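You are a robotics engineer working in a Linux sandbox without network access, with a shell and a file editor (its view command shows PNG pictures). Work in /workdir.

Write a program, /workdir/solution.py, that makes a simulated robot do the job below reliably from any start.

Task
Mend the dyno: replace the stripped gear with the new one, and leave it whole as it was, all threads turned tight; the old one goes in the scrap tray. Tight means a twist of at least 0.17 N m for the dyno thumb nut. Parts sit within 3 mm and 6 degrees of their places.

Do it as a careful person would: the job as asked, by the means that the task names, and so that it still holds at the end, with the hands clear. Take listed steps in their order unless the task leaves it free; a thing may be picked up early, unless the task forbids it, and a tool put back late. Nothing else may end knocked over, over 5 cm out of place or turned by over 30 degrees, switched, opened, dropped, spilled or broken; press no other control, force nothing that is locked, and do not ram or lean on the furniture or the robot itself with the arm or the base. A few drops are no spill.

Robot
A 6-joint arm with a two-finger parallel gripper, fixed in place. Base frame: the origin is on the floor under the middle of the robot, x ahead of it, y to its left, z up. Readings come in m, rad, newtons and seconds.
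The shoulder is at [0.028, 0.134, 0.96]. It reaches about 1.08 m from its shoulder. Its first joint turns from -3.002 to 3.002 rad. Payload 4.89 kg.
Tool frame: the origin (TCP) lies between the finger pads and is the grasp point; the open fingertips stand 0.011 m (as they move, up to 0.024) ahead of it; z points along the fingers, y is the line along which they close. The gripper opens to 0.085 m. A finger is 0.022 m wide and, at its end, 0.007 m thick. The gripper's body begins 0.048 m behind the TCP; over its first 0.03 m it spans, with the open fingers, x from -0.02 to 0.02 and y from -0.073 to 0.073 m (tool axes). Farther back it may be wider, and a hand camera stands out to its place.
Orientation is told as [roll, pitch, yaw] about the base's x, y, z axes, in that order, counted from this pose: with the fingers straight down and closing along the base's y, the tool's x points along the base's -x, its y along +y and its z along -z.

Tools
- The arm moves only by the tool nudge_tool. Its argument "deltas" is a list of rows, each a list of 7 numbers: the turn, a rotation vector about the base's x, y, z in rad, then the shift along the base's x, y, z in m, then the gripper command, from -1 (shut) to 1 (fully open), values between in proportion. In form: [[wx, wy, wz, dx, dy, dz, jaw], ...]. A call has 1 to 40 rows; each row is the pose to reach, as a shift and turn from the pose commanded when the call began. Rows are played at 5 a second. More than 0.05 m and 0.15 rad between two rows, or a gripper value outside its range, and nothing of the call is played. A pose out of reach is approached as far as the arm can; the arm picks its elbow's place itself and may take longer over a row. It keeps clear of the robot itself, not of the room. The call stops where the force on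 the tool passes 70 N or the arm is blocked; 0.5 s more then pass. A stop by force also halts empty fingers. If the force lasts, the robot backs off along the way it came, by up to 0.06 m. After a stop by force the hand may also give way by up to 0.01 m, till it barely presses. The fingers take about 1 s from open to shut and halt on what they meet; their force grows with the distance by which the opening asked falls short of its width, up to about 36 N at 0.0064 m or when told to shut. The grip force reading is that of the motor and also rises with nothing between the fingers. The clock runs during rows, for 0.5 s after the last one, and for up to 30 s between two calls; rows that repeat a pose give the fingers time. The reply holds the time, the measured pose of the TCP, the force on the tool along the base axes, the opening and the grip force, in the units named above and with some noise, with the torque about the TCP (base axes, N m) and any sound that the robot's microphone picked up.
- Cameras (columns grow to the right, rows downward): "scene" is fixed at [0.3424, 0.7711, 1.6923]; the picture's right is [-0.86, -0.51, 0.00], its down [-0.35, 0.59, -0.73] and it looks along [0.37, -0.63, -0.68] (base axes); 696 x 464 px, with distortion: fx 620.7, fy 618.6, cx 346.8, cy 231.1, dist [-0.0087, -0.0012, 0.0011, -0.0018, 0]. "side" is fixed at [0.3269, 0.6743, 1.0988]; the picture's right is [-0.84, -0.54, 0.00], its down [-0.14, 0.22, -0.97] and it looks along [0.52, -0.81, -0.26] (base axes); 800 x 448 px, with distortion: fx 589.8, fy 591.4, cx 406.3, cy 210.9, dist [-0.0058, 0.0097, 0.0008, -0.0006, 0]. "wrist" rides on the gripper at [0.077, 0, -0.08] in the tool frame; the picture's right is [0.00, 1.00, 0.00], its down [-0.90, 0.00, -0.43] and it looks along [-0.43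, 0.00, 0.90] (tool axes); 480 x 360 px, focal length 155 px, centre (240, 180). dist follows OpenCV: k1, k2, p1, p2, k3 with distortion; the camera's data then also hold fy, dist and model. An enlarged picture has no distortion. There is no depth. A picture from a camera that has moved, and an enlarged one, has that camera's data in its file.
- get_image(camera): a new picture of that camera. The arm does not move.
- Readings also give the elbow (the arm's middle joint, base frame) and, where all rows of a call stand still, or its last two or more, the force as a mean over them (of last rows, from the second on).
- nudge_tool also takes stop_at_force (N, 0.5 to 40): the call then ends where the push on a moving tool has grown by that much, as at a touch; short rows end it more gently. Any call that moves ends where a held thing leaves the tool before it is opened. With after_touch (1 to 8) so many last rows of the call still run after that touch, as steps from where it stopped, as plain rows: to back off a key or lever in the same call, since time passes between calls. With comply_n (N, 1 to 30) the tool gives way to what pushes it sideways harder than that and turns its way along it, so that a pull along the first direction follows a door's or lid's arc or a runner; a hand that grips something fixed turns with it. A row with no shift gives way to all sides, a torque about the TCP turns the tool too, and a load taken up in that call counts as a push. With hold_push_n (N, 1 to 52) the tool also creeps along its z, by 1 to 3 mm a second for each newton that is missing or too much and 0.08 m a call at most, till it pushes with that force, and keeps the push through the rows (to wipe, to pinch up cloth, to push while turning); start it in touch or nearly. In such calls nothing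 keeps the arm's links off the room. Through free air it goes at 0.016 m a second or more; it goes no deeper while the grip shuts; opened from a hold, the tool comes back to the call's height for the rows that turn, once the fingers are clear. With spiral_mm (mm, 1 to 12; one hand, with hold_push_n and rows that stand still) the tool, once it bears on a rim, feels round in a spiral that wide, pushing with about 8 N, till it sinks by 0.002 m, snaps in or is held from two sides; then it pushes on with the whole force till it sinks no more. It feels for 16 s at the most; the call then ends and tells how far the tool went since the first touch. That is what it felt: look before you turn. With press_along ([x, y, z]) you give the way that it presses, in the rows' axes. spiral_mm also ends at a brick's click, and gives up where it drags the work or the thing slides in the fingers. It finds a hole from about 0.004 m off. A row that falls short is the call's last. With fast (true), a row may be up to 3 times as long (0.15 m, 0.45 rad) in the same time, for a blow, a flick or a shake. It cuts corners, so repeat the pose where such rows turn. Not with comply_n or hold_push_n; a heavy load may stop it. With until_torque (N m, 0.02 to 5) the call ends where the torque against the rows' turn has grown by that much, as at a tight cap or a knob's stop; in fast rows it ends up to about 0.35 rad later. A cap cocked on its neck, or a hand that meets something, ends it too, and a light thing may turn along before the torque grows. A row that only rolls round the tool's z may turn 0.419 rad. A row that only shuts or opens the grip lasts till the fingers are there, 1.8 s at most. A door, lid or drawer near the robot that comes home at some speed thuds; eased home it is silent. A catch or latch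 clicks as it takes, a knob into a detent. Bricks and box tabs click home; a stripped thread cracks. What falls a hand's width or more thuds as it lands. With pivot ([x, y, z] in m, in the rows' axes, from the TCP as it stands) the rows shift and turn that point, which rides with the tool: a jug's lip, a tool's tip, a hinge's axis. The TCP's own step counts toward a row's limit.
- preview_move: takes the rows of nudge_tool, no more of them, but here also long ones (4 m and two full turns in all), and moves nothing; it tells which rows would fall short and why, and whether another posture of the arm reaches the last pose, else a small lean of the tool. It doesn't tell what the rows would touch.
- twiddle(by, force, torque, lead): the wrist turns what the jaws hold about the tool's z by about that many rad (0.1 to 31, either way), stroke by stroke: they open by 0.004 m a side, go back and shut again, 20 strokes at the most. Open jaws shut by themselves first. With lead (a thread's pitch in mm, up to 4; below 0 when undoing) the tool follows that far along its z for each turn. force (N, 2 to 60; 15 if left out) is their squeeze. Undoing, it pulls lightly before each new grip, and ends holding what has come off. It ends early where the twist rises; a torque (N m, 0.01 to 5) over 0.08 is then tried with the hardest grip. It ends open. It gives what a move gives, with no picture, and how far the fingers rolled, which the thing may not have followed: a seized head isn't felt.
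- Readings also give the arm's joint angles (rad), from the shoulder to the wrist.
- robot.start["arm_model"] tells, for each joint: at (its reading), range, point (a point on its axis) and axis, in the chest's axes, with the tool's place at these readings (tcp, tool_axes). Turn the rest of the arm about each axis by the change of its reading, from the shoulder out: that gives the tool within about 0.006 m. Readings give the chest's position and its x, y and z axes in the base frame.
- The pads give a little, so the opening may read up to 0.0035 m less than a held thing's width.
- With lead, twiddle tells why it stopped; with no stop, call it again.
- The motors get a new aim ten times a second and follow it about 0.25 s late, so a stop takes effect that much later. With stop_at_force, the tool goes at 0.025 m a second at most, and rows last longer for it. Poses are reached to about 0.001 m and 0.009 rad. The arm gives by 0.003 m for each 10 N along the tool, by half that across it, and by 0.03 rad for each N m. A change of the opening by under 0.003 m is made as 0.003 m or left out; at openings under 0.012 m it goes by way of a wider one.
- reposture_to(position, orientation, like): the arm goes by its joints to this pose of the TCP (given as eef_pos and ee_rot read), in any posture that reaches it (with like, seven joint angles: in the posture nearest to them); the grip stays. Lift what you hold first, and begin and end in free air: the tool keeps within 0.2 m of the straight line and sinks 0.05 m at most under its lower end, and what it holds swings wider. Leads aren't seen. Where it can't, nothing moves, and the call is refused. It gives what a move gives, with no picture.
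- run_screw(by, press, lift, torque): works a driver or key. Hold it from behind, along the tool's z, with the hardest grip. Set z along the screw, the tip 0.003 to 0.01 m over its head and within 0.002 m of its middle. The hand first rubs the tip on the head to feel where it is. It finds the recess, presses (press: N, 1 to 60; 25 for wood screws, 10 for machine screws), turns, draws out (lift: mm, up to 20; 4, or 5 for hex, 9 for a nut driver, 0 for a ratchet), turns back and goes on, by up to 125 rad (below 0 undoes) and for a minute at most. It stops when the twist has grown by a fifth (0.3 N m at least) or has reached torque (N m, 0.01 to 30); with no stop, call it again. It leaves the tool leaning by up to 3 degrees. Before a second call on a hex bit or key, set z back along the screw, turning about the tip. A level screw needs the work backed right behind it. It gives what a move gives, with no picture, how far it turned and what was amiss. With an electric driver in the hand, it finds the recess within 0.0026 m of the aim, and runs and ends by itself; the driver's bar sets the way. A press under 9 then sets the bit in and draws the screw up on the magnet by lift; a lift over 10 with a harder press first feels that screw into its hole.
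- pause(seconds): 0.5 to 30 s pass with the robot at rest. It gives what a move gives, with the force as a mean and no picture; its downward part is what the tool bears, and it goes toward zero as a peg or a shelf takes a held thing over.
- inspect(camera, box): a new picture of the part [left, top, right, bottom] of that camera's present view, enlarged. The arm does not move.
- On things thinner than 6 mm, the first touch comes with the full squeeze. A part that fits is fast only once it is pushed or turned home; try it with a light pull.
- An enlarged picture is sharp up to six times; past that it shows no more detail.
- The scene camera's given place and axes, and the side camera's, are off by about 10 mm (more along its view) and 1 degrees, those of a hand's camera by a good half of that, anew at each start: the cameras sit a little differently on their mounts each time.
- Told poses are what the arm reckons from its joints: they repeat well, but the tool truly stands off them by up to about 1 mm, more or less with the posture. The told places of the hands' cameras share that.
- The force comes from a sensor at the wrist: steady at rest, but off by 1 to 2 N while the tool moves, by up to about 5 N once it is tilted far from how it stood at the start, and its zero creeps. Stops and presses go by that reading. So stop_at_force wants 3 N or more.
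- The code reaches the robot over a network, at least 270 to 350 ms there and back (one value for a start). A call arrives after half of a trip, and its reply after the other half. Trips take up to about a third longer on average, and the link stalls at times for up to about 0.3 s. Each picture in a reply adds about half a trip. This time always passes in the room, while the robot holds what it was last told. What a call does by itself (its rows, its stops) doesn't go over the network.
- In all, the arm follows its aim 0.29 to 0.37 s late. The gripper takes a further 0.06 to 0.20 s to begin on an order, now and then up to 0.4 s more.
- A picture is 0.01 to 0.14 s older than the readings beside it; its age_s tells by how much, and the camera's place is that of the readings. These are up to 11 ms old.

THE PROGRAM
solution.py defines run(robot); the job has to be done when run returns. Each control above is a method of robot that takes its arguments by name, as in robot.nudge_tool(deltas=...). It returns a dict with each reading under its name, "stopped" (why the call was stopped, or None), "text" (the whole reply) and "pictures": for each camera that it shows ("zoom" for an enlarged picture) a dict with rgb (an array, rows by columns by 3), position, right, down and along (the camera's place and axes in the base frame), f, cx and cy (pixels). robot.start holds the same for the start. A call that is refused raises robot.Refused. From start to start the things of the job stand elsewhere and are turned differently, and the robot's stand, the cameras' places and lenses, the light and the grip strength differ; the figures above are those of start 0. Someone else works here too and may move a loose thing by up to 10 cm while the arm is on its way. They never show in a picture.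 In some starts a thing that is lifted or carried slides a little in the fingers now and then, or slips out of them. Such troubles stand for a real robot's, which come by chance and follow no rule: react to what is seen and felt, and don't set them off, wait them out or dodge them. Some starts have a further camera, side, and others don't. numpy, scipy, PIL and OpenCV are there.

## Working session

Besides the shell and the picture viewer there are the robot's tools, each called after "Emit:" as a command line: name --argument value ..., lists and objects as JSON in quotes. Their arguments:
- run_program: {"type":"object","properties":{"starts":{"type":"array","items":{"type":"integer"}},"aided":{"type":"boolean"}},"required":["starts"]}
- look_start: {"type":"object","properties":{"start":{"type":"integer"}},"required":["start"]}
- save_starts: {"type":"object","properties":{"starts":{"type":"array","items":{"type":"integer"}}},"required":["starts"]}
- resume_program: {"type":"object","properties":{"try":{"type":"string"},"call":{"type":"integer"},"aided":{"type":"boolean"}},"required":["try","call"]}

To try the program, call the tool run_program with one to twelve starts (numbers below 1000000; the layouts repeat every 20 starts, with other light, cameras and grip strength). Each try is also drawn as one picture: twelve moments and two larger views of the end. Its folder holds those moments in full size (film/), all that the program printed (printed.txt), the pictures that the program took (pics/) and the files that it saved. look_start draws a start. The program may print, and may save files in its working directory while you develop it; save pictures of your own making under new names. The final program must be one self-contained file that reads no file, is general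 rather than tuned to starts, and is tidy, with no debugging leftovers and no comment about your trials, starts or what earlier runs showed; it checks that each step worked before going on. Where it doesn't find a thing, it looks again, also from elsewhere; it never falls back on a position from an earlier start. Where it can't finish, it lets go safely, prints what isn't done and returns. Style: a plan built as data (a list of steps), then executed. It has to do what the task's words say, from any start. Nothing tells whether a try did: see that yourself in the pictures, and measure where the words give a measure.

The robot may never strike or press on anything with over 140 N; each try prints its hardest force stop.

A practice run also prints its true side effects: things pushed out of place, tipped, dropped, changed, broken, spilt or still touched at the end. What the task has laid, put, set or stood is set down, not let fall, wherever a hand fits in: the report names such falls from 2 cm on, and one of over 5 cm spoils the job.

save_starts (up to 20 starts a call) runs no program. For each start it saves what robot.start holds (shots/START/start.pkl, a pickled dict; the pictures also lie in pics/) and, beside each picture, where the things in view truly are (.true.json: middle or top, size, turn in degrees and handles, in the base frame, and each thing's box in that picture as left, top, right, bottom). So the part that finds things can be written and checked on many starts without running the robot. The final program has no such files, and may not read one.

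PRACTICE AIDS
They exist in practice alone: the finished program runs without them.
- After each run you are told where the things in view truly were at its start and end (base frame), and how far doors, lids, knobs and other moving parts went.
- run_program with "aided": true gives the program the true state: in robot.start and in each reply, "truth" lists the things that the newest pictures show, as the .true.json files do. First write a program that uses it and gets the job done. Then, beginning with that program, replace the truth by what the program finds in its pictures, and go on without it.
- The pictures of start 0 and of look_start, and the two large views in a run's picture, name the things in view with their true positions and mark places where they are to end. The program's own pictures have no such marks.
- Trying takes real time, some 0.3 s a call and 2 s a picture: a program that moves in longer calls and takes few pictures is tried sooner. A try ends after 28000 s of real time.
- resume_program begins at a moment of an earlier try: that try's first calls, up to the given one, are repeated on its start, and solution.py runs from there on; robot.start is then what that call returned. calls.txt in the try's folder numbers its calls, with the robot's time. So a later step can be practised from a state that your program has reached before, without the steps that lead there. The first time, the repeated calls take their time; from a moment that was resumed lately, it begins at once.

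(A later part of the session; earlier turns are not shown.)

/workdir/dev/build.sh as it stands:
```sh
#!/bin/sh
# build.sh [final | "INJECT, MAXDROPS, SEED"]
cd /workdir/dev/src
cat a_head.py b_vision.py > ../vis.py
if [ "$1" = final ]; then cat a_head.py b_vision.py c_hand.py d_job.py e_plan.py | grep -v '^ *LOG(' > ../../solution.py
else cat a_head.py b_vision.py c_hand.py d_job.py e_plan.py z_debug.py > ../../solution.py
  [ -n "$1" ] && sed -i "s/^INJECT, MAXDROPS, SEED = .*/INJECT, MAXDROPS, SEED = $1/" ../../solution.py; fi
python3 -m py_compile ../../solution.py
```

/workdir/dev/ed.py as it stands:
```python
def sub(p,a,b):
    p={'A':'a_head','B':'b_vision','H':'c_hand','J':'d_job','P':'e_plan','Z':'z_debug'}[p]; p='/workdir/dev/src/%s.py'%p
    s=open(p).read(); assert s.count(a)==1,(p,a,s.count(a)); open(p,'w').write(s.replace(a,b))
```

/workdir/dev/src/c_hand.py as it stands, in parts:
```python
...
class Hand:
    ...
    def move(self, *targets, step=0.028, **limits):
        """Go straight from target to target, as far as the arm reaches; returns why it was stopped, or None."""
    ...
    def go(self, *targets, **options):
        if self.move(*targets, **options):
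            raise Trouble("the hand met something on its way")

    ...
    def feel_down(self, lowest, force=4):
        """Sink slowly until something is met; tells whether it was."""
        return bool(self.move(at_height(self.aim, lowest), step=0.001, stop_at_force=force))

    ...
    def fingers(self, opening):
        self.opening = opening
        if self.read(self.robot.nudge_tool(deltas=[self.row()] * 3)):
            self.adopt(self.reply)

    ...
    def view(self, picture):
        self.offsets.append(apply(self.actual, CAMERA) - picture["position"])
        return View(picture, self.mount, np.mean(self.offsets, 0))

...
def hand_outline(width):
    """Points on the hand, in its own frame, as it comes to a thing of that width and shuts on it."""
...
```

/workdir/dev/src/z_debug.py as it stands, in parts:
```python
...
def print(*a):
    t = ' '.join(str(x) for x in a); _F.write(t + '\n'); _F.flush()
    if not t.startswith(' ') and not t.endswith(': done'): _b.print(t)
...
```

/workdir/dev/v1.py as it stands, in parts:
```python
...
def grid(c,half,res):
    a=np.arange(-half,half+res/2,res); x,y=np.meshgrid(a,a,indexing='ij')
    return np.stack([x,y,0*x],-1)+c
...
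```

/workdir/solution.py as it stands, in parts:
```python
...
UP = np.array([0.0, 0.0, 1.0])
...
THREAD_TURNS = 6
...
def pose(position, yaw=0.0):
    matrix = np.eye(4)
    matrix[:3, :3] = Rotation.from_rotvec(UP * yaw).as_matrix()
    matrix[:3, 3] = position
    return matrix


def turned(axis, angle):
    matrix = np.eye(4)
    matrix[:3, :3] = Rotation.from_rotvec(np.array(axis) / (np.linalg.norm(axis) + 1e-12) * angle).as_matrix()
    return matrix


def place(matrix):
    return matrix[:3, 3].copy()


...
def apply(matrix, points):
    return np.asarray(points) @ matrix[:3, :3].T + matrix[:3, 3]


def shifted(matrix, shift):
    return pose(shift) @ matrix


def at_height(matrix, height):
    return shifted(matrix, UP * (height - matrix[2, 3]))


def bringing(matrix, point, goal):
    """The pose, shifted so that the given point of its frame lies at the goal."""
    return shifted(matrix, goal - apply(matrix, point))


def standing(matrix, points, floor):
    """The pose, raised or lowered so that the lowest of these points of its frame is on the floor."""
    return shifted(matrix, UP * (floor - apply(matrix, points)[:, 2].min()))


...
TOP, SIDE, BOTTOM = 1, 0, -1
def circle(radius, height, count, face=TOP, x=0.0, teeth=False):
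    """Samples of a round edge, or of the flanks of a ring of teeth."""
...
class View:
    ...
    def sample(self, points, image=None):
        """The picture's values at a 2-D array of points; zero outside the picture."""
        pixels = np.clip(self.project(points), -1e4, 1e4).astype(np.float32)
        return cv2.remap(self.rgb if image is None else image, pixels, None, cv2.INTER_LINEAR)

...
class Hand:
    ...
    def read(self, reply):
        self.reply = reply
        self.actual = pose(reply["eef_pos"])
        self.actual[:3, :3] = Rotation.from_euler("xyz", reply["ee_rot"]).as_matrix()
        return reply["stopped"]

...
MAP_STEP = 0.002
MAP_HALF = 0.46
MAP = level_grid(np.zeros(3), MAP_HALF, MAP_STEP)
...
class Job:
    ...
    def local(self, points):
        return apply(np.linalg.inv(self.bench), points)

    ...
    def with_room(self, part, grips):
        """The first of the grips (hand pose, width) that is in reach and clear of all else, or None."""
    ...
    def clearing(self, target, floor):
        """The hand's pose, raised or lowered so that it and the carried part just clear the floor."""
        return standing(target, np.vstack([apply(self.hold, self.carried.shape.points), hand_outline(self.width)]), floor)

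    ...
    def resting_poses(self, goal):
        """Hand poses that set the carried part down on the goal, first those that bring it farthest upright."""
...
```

```bash
cd /workdir; sed -n 850,1251p solution.py
```

```text
            view = self.hand.look(on_plate, 0.09, 0.05, shape.height)
            seen, _ = fit_edges([view], shape, on_plate, (0.07, 0.035, 0, 0, 0, 0), 10000, 1, True)
            yield bringing(seen, shape.middle, view.slide(apply(seen, shape.middle), self.table + shape.height / 2))

    def examine(self, part, rough, first):
        """Look from three sides at what the first view shows there; its pose if it is the part, else None."""
        shape = part.shape
        centre = first.slide(apply(rough, shape.middle), self.table + 0.025)
        x, y, _ = self.local(centre)
        views = []
        for back, side in ((0, -0.08), (0.07, 0), (0, 0.08)):
            self.travel(self.on_bench(min(x + 0.02, 0) - back, y + side, 0.15))
            views.append(self.close_up(shape, bringing(rough, shape.middle, centre), 0.035))
        seen, score = find_pose([first, *views], shape, rough)
        known = [apply(there, other.shape.points) for other, there in self.others(part).items() if other.shape is shape]
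        if self.tray is not None and shape is NUT:
            known.append(apply(self.tray, TRAY_RIM))
        mistaken = any(apart(points.T, apply(seen, shape.middle)).min() < 0.008 for points in known)
        return seen if score > shape.sure and not mistaken else None

    def locate(self, part):
        """Find a loose part, however it lies."""
        shape, examined = part.shape, []
        for centre in self.vantages(self.loose.get(part)):
            lookout = self.hand.aim
            for rough in self.sightings(part, self.hand.glance(), centre):
                if all(apart(place(rough), earlier) > 0.01 for earlier in examined):
                    examined.append(place(rough))
                    self.travel(lookout)
                    view = self.close_up(shape, rough, 0.03)
                    nearer = likely_places(view, shape, place(rough), shape.radius + shape.reach + 0.015)
                    near = [better for better in nearer if apart(place(better), place(rough)) < 0.015]
                    seen = self.examine(part, (near + [rough])[0], view)
                    if seen is not None:
                        self.loose[part] = seen
                        return seen
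                    self.travel(lookout)
        raise Trouble(f"the {part.name} is not to be seen")

    def find_tray(self):
        for centre in self.vantages(self.tray):
            for rough in trays(self.hand.glance(), centre, 0.5):
                x, y, _ = self.local(place(rough))
                self.travel(self.on_bench(min(x + 0.04, 0.02), y, 0.24))
                for seen in trays(self.hand.look(rough, 0.11, 0.11, TRAY_SIZE[2]), place(rough), 0.13):
                    self.tray = seen
                    return
        raise Trouble("the scrap tray is not to be seen")

    # ---- taking parts

    def holds(self):
        return abs(self.hand.width - self.width) < 0.004

    def grasp(self, part, seen, target, width):
        hand = self.hand
        hand.opening = width + SLACK
        self.travel(shifted(target, UP * 0.03))
        hand.go(target, step=0.003, stop_at_force=6)
        hand.fingers(0.0)
        self.carried, self.width, self.hold = part, width, np.linalg.inv(hand.actual) @ seen
        if not self.holds():
            raise Trouble("the fingers missed it")

    def see_hold(self, depth=0.0):
        """See how the part sits in the working grip; depth bounds how far it may have slid up or down."""
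        shape = self.carried.shape
        expected = self.hand.actual @ pose(place(self.hold) * (1, 0, 1), np.pi * round(heading(self.hold) / np.pi))
        seen, score = fit_edges([self.close_up(shape, expected, 0.006)], shape, expected,
                                (0.009, 0.0012, depth, 0, 0, 0.012 * bool(shape.reach)))
        if score < shape.faint:
            raise Trouble("it has shifted in the fingers")
        self.hold = np.linalg.inv(self.hand.actual) @ seen

    def unscrew(self, nut):
        hand = self.hand
        target = self.working_pose(nut)
        hand.opening = NUT.width + SLACK
        self.travel(shifted(target, UP * 0.03))
        for turns in range(THREAD_TURNS + 4):
            undone = min(turns, THREAD_TURNS) * (nut in self.screwed)
            hand.go(shifted(target, UP * PITCH * undone), step=0.005, stop_at_force=8)
            if "come off" in hand.twiddle(by=-2 * np.pi, lead=-1000 * PITCH, force=30):
                self.screwed.discard(nut)
                self.carried, self.width, self.hold = nut, NUT.width, pose([0, 0, -NUT.grip])
                hand.go(at_height(target, hand.height))
                return
        raise Trouble("the nut does not come off")

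    def take_off(self, part):
        """Take a part from its seat."""
        shape = part.shape
        if shape is NUT:
            self.unscrew(part)
        else:
            self.grasp(part, self.seat(part), self.working_pose(part), shape.width)
            self.hand.go(at_height(self.hand.aim, self.table + part.tip - 0.003 + shape.grip), step=0.004, stop_at_force=20)
        self.mounted.discard(part)

    def working_grips(self, part, seen):
        """Upright grips on a part that lies flat, the handiest first."""
        yaws = [wrap(self.yaw(seen) + end) for end in (0, np.pi)] if part.shape.reach else YAWS
        for yaw in sorted(yaws, key=lambda yaw: abs(yaw - QUARTER * part.crosswise)):
            if abs(yaw) < 1.15 * QUARTER:
                yield pose(place(seen) + UP * part.shape.grip, heading(self.bench) + yaw), part.shape.width

    def righting_grips(self, part, seen):
        """Grips across a part that lies anyhow; first those in which it can be turned farthest upright."""
        shape = part.shape
        floor = max(apply(seen, shape.points)[:, 2].min(), self.table) + 0.0015
        if is_overturned(shape, seen):
            ways = [(seen[:3, 1] * end, shape.width, side * shape.reach, -end * side * pitch)
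                    for end in (1, -1) for side in (1, -1) for pitch in LEANS[:2]]
        elif shape.reach:
            ways = [(seen[:3, axis] * end, width, along, 0.0) for axis, width in ((1, shape.width), (2, shape.height))
                    for end in (1, -1) for along in (0, -0.03, 0.03, -0.055, 0.055)]
        else:
            ways = [(seen[:3, :3] @ [np.cos(a), np.sin(a), 0], 2 * shape.radius, 0.0, pitch)
                    for a in np.radians(np.arange(0, 360, 10)) for pitch in (0, *LEANS, *-LEANS)]
        grips = []
        for closing, width, along, pitch in ways:
            if abs(closing[2]) < 0.3:
                target = pose(np.zeros(3), np.arctan2(-closing[0], closing[1]))
                yaw = self.yaw(target)
                target = target @ turned((1, 0, 0), np.arcsin(closing[2])) @ turned((0, 1, 0), pitch)
                waist = apply(seen, (along, 0, shape.waist))
                target = above(bringing(target, -0.016 * UP, waist), hand_outline(width), floor)
                awry = lean(np.linalg.inv(target) @ seen)
                cost = (10 * max(awry - LEANS[1], 0) + awry + 3 * lean(target) + 4 * abs(closing[2])
                        + 20 * abs(along) + 0.1 * abs(yaw))
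                corners = apply(target, [(x, 0, -fingertip(width)) for x in (-0.011, 0.011)])
                if abs(yaw) < 1.1 * QUARTER and corners[:, 2].min() < waist[2]:
                    grips.append((cost, target, width))
        return [grip[1:] for grip in sorted(grips, key=lambda grip: grip[0])]

    def pull_clear(self, part, seen):
        """Draw a part that the fingers cannot get round into the open, with the shut fingertips on its top."""
        hand = self.hand
        top = apply(seen, part.shape.middle) + UP * part.shape.height / 2
        x, y, z = self.local(top)
        if z > 0.03 or x < -0.12:
            raise Trouble("the fingers cannot get at it")
        behind_dyno = x > 0.03 and abs(y) < 0.1 + part.shape.radius
        pull = self.bench[:3, :3] @ ((0, np.copysign(0.05, y), 0) if behind_dyno else (-0.05, 0, 0))
        hand.opening = 0.0
        self.travel(pose(top + UP * (FINGERTIP + 0.012), heading(self.bench)))
        hand.feel_down(top[2] + FINGERTIP - 0.004)
        hand.move(shifted(hand.aim, pull), step=0.004, hold_push_n=5)
        hand.adopt(hand.reply)
        self.rise()

    def pick_up(self, part):
        """Take a loose part in the working grip; one that lies badly is first put right."""
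        shape = part.shape
        for _ in range(5):
            seen = self.locate(part)
            if np.linalg.norm(place(seen) - place(self.seat(part))) < 0.003 and self.is_seated(part):
                self.mounted.add(part)
                raise Trouble("it is back on its seat")
            flat = lean(seen) < 0.001 and abs(seen[2, 3] - self.table) < 0.0001
            grip = flat and self.with_room(part, self.working_grips(part, seen))
            if grip:
                self.hand.opening = 0.06
                self.travel(shifted(grip[0], UP * 0.06))
                seen, score = fit_edges([self.close_up(shape, seen, 0.01)], shape, seen, (0.002, 0.002, 0, 0, 0, 0))
                if score > shape.faint:
                    self.grasp(part, seen, *grip)
                    self.see_hold()
                    return
                continue
            grip = self.with_room(part, self.righting_grips(part, seen))
            if grip:
                spot = self.free_spot(part)
                self.grasp(part, seen, *grip)
                (self.turn_over if is_overturned(shape, seen) else self.lay_on)(spot)
            else:
                self.pull_clear(part, seen)
        raise Trouble("it does not come to lie well")

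    def fetch(self, part):
        if part in self.mounted:
            self.take_off(part)
        else:
            self.pick_up(part)

    # ---- carrying and putting down

    def clearing(self, target, floor):
        """The hand's pose, raised or lowered so that it and the carried part just clear the floor."""
        return standing(target, np.vstack([apply(self.hold, self.carried.shape.points), hand_outline(self.width)]), floor)

    def carry(self, target):
        """Take the held part to the target by the lane before the dyno, high only over the dyno itself."""
        part, start = self.carried, self.hand.aim
        swing = part.shape.reach * np.sin(min(abs(self.yaw(target) - self.yaw(start)), QUARTER))

        def way_out(end):
            x, y, _ = self.local(place(end))
            by_dyno = x > 0.015 - LANE and abs(y) < 0.125
            floor = self.table + (part.tip + 0.01 if by_dyno else CRUISE)
            over = self.clearing(upright(end), floor)
            edge = shifted(over, self.bench[:3, 0] * min(0, -0.04 - part.shape.radius - x) * by_dyno)
            gate = shifted(over, self.bench[:3, 0] * min(0, -LANE - swing - x))
            return [self.clearing(end, floor), over, edge, self.clearing(gate, self.table + CRUISE)]

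        out, back = way_out(start), way_out(target)
        if abs(self.yaw(target) - self.yaw(start)) > 1.5 * QUARTER:
            out.append(pose((place(out[-1]) + place(back[-1])) / 2, heading(self.bench)))
        self.hand.go(*out, *back[::-1], target)
        if not self.holds():
            raise Trouble("it slipped out of the fingers")

    def release(self):
        hand = self.hand
        part, self.carried = self.carried, None
        self.loose[part] = hand.actual @ self.hold
        hand.fingers(self.width + SLACK)
        if lean(hand.aim) > 0.1:
            hand.go(hand.aim @ pose(UP * 0.03))
        self.rise()

    def resting_poses(self, goal):
        """Hand poses that set the carried part down on the goal, first those that bring it farthest upright."""
        shape, awry = self.carried.shape, lean(self.hold)
        yaws = sorted(YAWS, key=lambda yaw: abs(yaw - self.yaw(self.hand.aim)))
        if shape.reach:
            yaws = [yaw for yaw in yaws if abs(yaw) > 0.99 * QUARTER] + yaws
        for angle in (*np.minimum(LEANS, awry), 0):
            for yaw in yaws:
                target = self.on_bench(0, 0, 0, yaw) @ turned(np.cross(self.hold[:3, 2], UP), angle)
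                yield self.clearing(bringing(target, apply(self.hold, shape.middle), place(goal)), goal[2, 3]), self.width

    def lay_on(self, goal):
        hand = self.hand
        grip = self.with_room(self.carried, ((shifted(target, UP * 0.001), width) for target, width in self.resting_poses(goal)))
        if grip:
            target = grip[0]
            self.carry(shifted(target, UP * 0.03))
            touched = hand.move(shifted(target, UP * 0.008), step=0.005, stop_at_force=5) or hand.feel_down(target[2, 3] - 0.012)
            if touched and hand.height < target[2, 3] + 0.007:
                self.release()
                return
        self.bare &= np.linalg.norm(MAP - self.local(place(goal)), axis=-1) > 0.08
        raise Trouble("it does not come down freely there")

    def turn_over(self, goal):
        """Swing the bridge, held by an end, past the vertical and lay it down over its other end; it pivots in the fingers."""
        hand, shape = self.hand, self.carried.shape
        pinch = np.array([np.copysign(shape.reach, place(np.linalg.inv(self.hold))[0]), 0, shape.waist])
        foot = np.array([-np.copysign(shape.reach + shape.radius, pinch[0]), 0, 0])
        goal = goal @ turned(UP, np.pi * ((hand.actual @ self.hold)[:3, 1] @ goal[:3, 1] < 0))
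        path = []
        for done in np.linspace(0, 1, 20):
            bridge = bringing(goal @ turned((0, -pinch[0], 0), 0.83 * QUARTER * (1 - done)), foot, apply(goal, foot))
            target = bridge @ turned((0, -pinch[0], 0), 1.25 * QUARTER * done) @ np.linalg.inv(self.hold)
            target = bringing(target, apply(self.hold, pinch), apply(bridge, pinch))
            path.append(above(target, hand_outline(self.width), self.table + 0.002))
        self.carry(shifted(path[0], UP * 0.02))
        hand.feel_down(path[0][2, 3] - 0.01)
        hand.go(*path[1:], stop_at_force=30)
        self.hold = np.linalg.inv(hand.actual) @ goal
        self.release()

    def set_aside(self, part):
        spot = self.free_spot(part)
        self.fetch(part)
        self.lay_on(spot)

    def is_scrapped(self, part):
        self.find_tray()
        if part in self.mounted:
            return False
        inside = apply(np.linalg.inv(self.tray) @ self.locate(part), part.shape.points)
        return (abs(inside[:, :2]) < TRAY_SIZE[:2] / 2).all() and inside[:, 2].min() < TRAY_FLOOR + 0.005

    def scrap(self, part):
        if not self.is_scrapped(part):
            self.fetch(part)
            self.lay_on(shifted(self.tray, UP * TRAY_FLOOR))
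            if not self.is_scrapped(part):
                raise Trouble("it does not lie in the tray")

    def fit(self, part):
        """Put the part on its pin or studs."""
        if part in self.mounted:
            return
        hand, goal = self.hand, self.seat(part)
        self.pick_up(part)
        yaw = heading(goal) - heading(self.hold) if part.shape.reach else heading(self.working_pose(part))
        target = bringing(turned(UP, yaw), place(self.hold), place(goal))
        self.carry(shifted(target, UP * (self.table + part.tip + 0.006 - goal[2, 3])))
        for attempt in range(4):
            hand.feel_down(goal[2, 3] - self.hold[2, 3] - 0.008)
            self.see_hold(0.005)
            error = place(hand.actual @ self.hold) - place(goal)
            if error[2] < 0.0035:
                break
            if np.hypot(*error[:2]) > 0.0015 and attempt < 2:
                hand.go(shifted(hand.aim, UP * 0.005), shifted(hand.aim, UP * 0.004 - error * [1, 1, 0]))
                continue
            hand.spiral()
            error = place(hand.actual @ self.hold) - place(goal)
            if error[2] < 0.0035:
                break
        else:
            raise Trouble("it does not go onto its seat")
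        self.release()
        if not self.is_seated(part):
            raise Trouble("it does not sit in its place")
        self.mounted.add(part)

    def tighten(self, nut):
        hand = self.hand
        self.screwed.add(nut)
        target = self.working_pose(nut)
        hand.opening = NUT.width + SLACK
        self.travel(shifted(target, UP * 0.03))
        for turns in range(THREAD_TURNS + 3):
            hand.go(shifted(target, UP * PITCH * max(THREAD_TURNS - turns - 1, 0)), step=0.005, stop_at_force=8)
            if "twist" in hand.twiddle(by=2 * np.pi, lead=1000 * PITCH, torque=0.3, force=15):
                break
        hand.go(target, step=0.005)
        free = hand.reply["torque"][2]
        hand.fingers(0.0)
        twists, twist = [], 0.0
        while len(twists) < 40 and twist < 1.6 * TIGHT:
            hand.go(hand.aim @ turned(UP, -0.02))
            twists.append(hand.reply["torque"][2] - free)
            if len(twists) >= 3:
                twist = max(twist, np.median(twists[-3:]))
        hand.fingers(NUT.width + SLACK)
        self.rise()
        if twist < 1.2 * TIGHT:
            raise Trouble("the nut is not tight")
        if not self.is_seated(nut):
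            raise Trouble("the nut is not down on the bridge")

    def withdraw(self):
        self.hand.opening = FULL_OPENING
        self.travel(self.on_bench(-0.12, 0, 0.28))

    def recover(self):
        """After trouble: empty the hand safely, and see whether a lost part fell onto its seat."""
        part = self.carried
        if part and self.holds() and part not in self.mounted:
            self.lay_on(self.free_spot(part))
        elif part:
            self.release()
            self.mounted.discard(part)
            x, y, _ = self.local(place(self.loose[part]))
            if abs(x) < 0.06 and abs(y) < 0.1 and self.is_seated(part):
                self.mounted.add(part)
        elif self.dyno is not None:
            self.rise()


PLAN = [
    ("find the dyno", Job.find_dyno),
    ("feel the table's height", Job.feel_table),
    ("measure the dyno", Job.measure_dyno),
    ("find the scrap tray", Job.find_tray),
    ("find the new gear", Job.locate, SPARE_GEAR),
    ("take off the first nut", Job.set_aside, FIRST_NUT),
    ("take off the second nut", Job.set_aside, SECOND_NUT),
    ("take off the bridge", Job.set_aside, BEARING_BRIDGE),
    ("take off the flywheel", Job.set_aside, BRASS_FLYWHEEL),
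    ("put the stripped gear in the scrap tray", Job.scrap, STRIPPED_GEAR),
    ("fit the new gear", Job.fit, SPARE_GEAR),
    ("fit the flywheel", Job.fit, BRASS_FLYWHEEL),
    ("fit the bridge", Job.fit, BEARING_BRIDGE),
    ("put on the first nut", Job.fit, FIRST_NUT),
    ("tighten the first nut", Job.tighten, FIRST_NUT),
    ("put on the second nut", Job.fit, SECOND_NUT),
    ("tighten the second nut", Job.tighten, SECOND_NUT),
    ("take the hand away", Job.withdraw),
]


def carry_out(job, title, action, *arguments):
    """Do one step of the plan, trying again after trouble; tells whether it is done."""
    for attempt in range(ATTEMPTS):
        try:
            if attempt:
                job.recover()
            action(job, *arguments)
        except (Trouble, job.robot.Refused) as trouble:
            print(f"{title}: {trouble}")
        else:
            print(f"{title}: done")
            return True
    return False


def run(robot):
    job = Job(robot)
    for index, step in enumerate(PLAN):
        if not carry_out(job, *step):
            if job.dyno is not None and carry_out(job, "let go", Job.recover):
                carry_out(job, *PLAN[-1])
            print("Not done: " + "; ".join(title for title, *_ in PLAN[index:-1]))
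            return
    print("The dyno is mended.")
```

```bash
cd /workdir; cp -r dev/src dev/src_v4; awk 'length>120 {print FILENAME": "FNR": "length": "$0}' solution.py; cat dev/ed.py; python3 - <<'E'
import ast,re,collections
src=open('/workdir/solution.py').read()
t=ast.parse(src)
loads=collections.Counter()
for n in ast.walk(t):
    if isinstance(n,ast.Name) and isinstance(n.ctx,ast.Load): loads[n.id]+=1
    if isinstance(n,ast.Attribute) and isinstance(n.ctx,ast.Load): loads[n.attr]+=1
for n in ast.walk(t):
    if isinstance(n,(ast.FunctionDef,ast.ClassDef)) and not loads[n.name]: print('unused def',n.name)
    if isinstance(n,ast.Name) and isinstance(n.ctx,ast.Store) and not loads[n.id] and n.id!='_': print('unused',n.id,n.lineno)
    if isinstance(n,ast.Attribute) and isinstance(n.ctx,ast.Store) and not loads[n.attr]: print('unused attr',n.attr,n.lineno)
for f in ast.walk(t):
    if isinstance(f,ast.FunctionDef):
        st={n.id for n in ast.walk(f) if isinstance(n,ast.Name) and isinstance(n.ctx,ast.Store)}|{a.arg for a in f.args.args}
        ld={n.id for n in ast.walk(f) if isinstance(n,ast.Name) and isinstance(n.ctx,ast.Load)}
        if st-ld-{'_','self'}: print(f.name, st-ld-{'_','self'})
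E
grep -n "LOG" dev/src/[a-e]*.py
```

```text
solution.py: 182: 121:     circle(0.00225, 0, 40, BOTTOM), circle(0.0233, 0, 53, BOTTOM, teeth=True), circle(0.0244, 0, 59, BOTTOM, teeth=True),
solution.py: 334: 125:     return [pose([*grid[i, j, :2], centre[2]], yaws[best[i, j]]) for i, j in sorted(peaks, key=lambda at: -merit[tuple(at)])]
solution.py: 500: 136:     return max((frame, frame @ turned(UP, np.pi)), key=lambda way: sum(view.sample(apply(way, arrow))[..., 0].mean() for view in views))
solution.py: 715: 121:         return tuple(np.clip(np.round((self.local(points)[:, :2] + MAP_HALF) / MAP_STEP), 0, len(MAP) - 1).astype(int).T)
solution.py: 946: 124:             self.hand.go(at_height(self.hand.aim, self.table + part.tip - 0.003 + shape.grip), step=0.004, stop_at_force=20)
solution.py: 1039: 122:         return standing(target, np.vstack([apply(self.hold, self.carried.shape.points), hand_outline(self.width)]), floor)
solution.py: 1080: 122:                 yield self.clearing(bringing(target, apply(self.hold, shape.middle), place(goal)), goal[2, 3]), self.width
solution.py: 1084: 129:         grip = self.with_room(self.carried, ((shifted(target, UP * 0.001), width) for target, width in self.resting_poses(goal)))
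solution.py: 1088: 129:             touched = hand.move(shifted(target, UP * 0.008), step=0.005, stop_at_force=5) or hand.feel_down(target[2, 3] - 0.012)
solution.py: 1096: 127:         """Swing the bridge, held by an end, past the vertical and lay it down over its other end; it pivots in the fingers."""
def sub(p,a,b):
    p={'A':'a_head','B':'b_vision','H':'c_hand','J':'d_job','P':'e_plan','Z':'z_debug'}[p]; p='/workdir/dev/src/%s.py'%p
    s=open(p).read(); assert s.count(a)==1,(p,a,s.count(a)); open(p,'w').write(s.replace(a,b))
unused def run
unused def __init__
unused def __init__
unused def __init__
dev/src/d_job.py:176:        LOG("dyno", self.dyno, self.hand.mount * 1e3)
dev/src/d_job.py:189:        LOG("seated", part.name, (place(seen) - place(seat)) * 1e3, score)
dev/src/d_job.py:230:        LOG("examine", shape.colour, seen, score, lean(seen) * 57.3)
dev/src/d_job.py:287:        LOG("hold", self.carried.name, seen, score, np.linalg.inv(self.hand.actual) @ seen, score)
dev/src/d_job.py:383:                LOG("last", shape.colour, seen, score)
dev/src/d_job.py:390:            LOG("right", grip and grip[0], grip and grip[1])
dev/src/d_job.py:459:            LOG("laid", (hand.height - target[2, 3]) * 1e3, target)
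dev/src/d_job.py:494:        LOG("scrapped", abs(inside).max(0) * 1e3, inside[:, 2].min() * 1e3)
dev/src/d_job.py:517:            LOG("gap", error[2] * 1e3, error * 1e3)
dev/src/d_job.py:525:            LOG("spiral", error * 1e3)
dev/src/d_job.py:554:        LOG("twist", twist, np.array(twists), turns)
dev/src/e_plan.py:33:            LOG("trouble")
```

```bash
cd /workdir/dev; python3 - <<'E'
from ed import sub
import re
def anysub(a,b):
    for k in 'ABHJP':
        try: sub(k,a,b); return
        except AssertionError: pass
    raise SystemExit('not found '+a)
anysub('''    circle(0.00225, 0, 40, BOTTOM), circle(0.0233, 0, 53, BOTTOM, teeth=True), circle(0.0244, 0, 59, BOTTOM, teeth=True),
''','''    circle(0.00225, 0, 40, BOTTOM),
    circle(0.0233, 0, 53, BOTTOM, teeth=True), circle(0.0244, 0, 59, BOTTOM, teeth=True),
''')
anysub('''    return [pose([*grid[i, j, :2], centre[2]], yaws[best[i, j]]) for i, j in sorted(peaks, key=lambda at: -merit[tuple(at)])]
''','''    peaks = sorted(peaks, key=lambda at: -merit[tuple(at)])
    return [pose([*grid[i, j, :2], centre[2]], yaws[best[i, j]]) for i, j in peaks]
''')
anysub('''    return max((frame, frame @ turned(UP, np.pi)), key=lambda way: sum(view.sample(apply(way, arrow))[..., 0].mean() for view in views))
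''','''    return max((frame, frame @ turned(UP, np.pi)),
               key=lambda way: sum(view.sample(apply(way, arrow))[..., 0].mean() for view in views))
''')
anysub('''        return tuple(np.clip(np.round((self.local(points)[:, :2] + MAP_HALF) / MAP_STEP), 0, len(MAP) - 1).astype(int).T)
''','''        index = np.round((self.local(points)[:, :2] + MAP_HALF) / MAP_STEP).astype(int)
        return tuple(np.clip(index, 0, len(MAP) - 1).T)
''')
anysub('''            self.hand.go(at_height(self.hand.aim, self.table + part.tip - 0.003 + shape.grip), step=0.004, stop_at_force=20)
''','''            drawn_up = at_height(self.hand.aim, self.table + part.tip - 0.003 + shape.grip)
            self.hand.go(drawn_up, step=0.004, stop_at_force=20)
''')
anysub('''        return standing(target, np.vstack([apply(self.hold, self.carried.shape.points), hand_outline(self.width)]), floor)
''','''        points = np.vstack([apply(self.hold, self.carried.shape.points), hand_outline(self.width)])
        return standing(target, points, floor)
''')
anysub('''                yield self.clearing(bringing(target, apply(self.hold, shape.middle), place(goal)), goal[2, 3]), self.width
''','''                yield self.clearing(bringing(target, apply(self.hold, shape.middle), place(goal)), goal[2, 3])
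''')
anysub('''        grip = self.with_room(self.carried, ((shifted(target, UP * 0.001), width) for target, width in self.resting_poses(goal)))
''','''        grips = ((shifted(target, UP * 0.001), self.width) for target in self.resting_poses(goal))
        grip = self.with_room(self.carried, grips)
''')
anysub('''            touched = hand.move(shifted(target, UP * 0.008), step=0.005, stop_at_force=5) or hand.feel_down(target[2, 3] - 0.012)
''','''            touched = (hand.move(shifted(target, UP * 0.008), step=0.005, stop_at_force=5)
                       or hand.feel_down(target[2, 3] - 0.012))
''')
anysub('''        """Swing the bridge, held by an end, past the vertical and lay it down over its other end; it pivots in the fingers."""
''','''        """Swing the bridge, held by an end, past the vertical and lay it down; it pivots in the fingers."""
''')
anysub('''        for turns in range(THREAD_TURNS + 3):''','''        for turns in range(THREAD_TURNS + 3):''')
s=open('src/c_hand.py').read().rstrip('\n')+'\n\n\n'; open('src/c_hand.py','w').write(s)
E
grep -n "resting_poses" src/*.py; cd ..; dev/build.sh final; awk 'length>120 {print FNR": "length}' solution.py; grep -n -B4 -A2 "^# -----" solution.py | head -80; grep -nE "LOG|INJECT|truth|open\(|pickle|trial|start [0-9]" solution.py; md5sum solution.py
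```

```text
src/d_job.py:444:    def resting_poses(self, goal):
src/d_job.py:457:        grips = ((shifted(target, UP * 0.001), self.width) for target in self.resting_poses(goal))
42-class Trouble(Exception):
43-    """A step did not work out; it may be tried again."""
44-
45-
46:# ---------------------------------------------------------------- geometry
47-
48-def pose(position, yaw=0.0):
--
126-    x, y = np.meshgrid(ticks, ticks, indexing="ij")
127-    return np.stack([x, y, 0 * x], -1) + centre
128-
129-
130:# ---------------------------------------------------------------- the parts
131-# An edge sample is a point, its tangent, the normal of the face that it shows on, and a mark for teeth.
132-
--
230-STRIPPED_GEAR = Part("stripped gear", OLD_GEAR, (0.014, 0.043), PIN_TOP, False, (-0.1, 0.1))
231-SPARE_GEAR = Part("new gear", NEW_GEAR, (0.014, 0.043), PIN_TOP, False, (0.1, 0.1))
232-
233-
234:# ---------------------------------------------------------------- seeing
235-
236-class View:
--
502-    return max((frame, frame @ turned(UP, np.pi)),
503-               key=lambda way: sum(view.sample(apply(way, arrow))[..., 0].mean() for view in views))
504-
505-
506:# ---------------------------------------------------------------- moving
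507-
508-class Hand:
--
638-    wrist += [circle(0.06, height, 36)[:, :3] for height in np.arange(0.085, 0.3, 0.012)]
639-    return np.vstack(fingers + body + camera + wrist)
640-
641-
642:# ---------------------------------------------------------------- the job
643-
644-# Hand poses about the dyno: away from the robot, along the dyno, over the table, yaw.
353:def fit_edges(views, shape, guess, spans, trials=20000, finest=0.1, by_colour=False):
358:    starts with so many trials and narrows down to steps of the finest share of a pixel.
391:    while np.prod(2 * np.ceil(spans / units / step) + 1) > trials:
b4405e5c07af04e3e072cb98e11d21e3  solution.py
```

```bash
cd /workdir; sed -i 's/trials=20000/samples=20000/; s/starts with so many trials and narrows/begins with so many samples and narrows/; s/ + 1) > trials:/ + 1) > samples:/' dev/src/b_vision.py; grep -n "trials" dev/src/*.py; dev/build.sh final; grep -n "samples" solution.py; md5sum solution.py; cp solution.py dev/final_v1.py
```

```text
353:def fit_edges(views, shape, guess, spans, samples=20000, finest=0.1, by_colour=False):
358:    begins with so many samples and narrows down to steps of the finest share of a pixel.
391:    while np.prod(2 * np.ceil(spans / units / step) + 1) > samples:
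6c96b0e54cc0a4a4b0c932612b5f617e  solution.py
```

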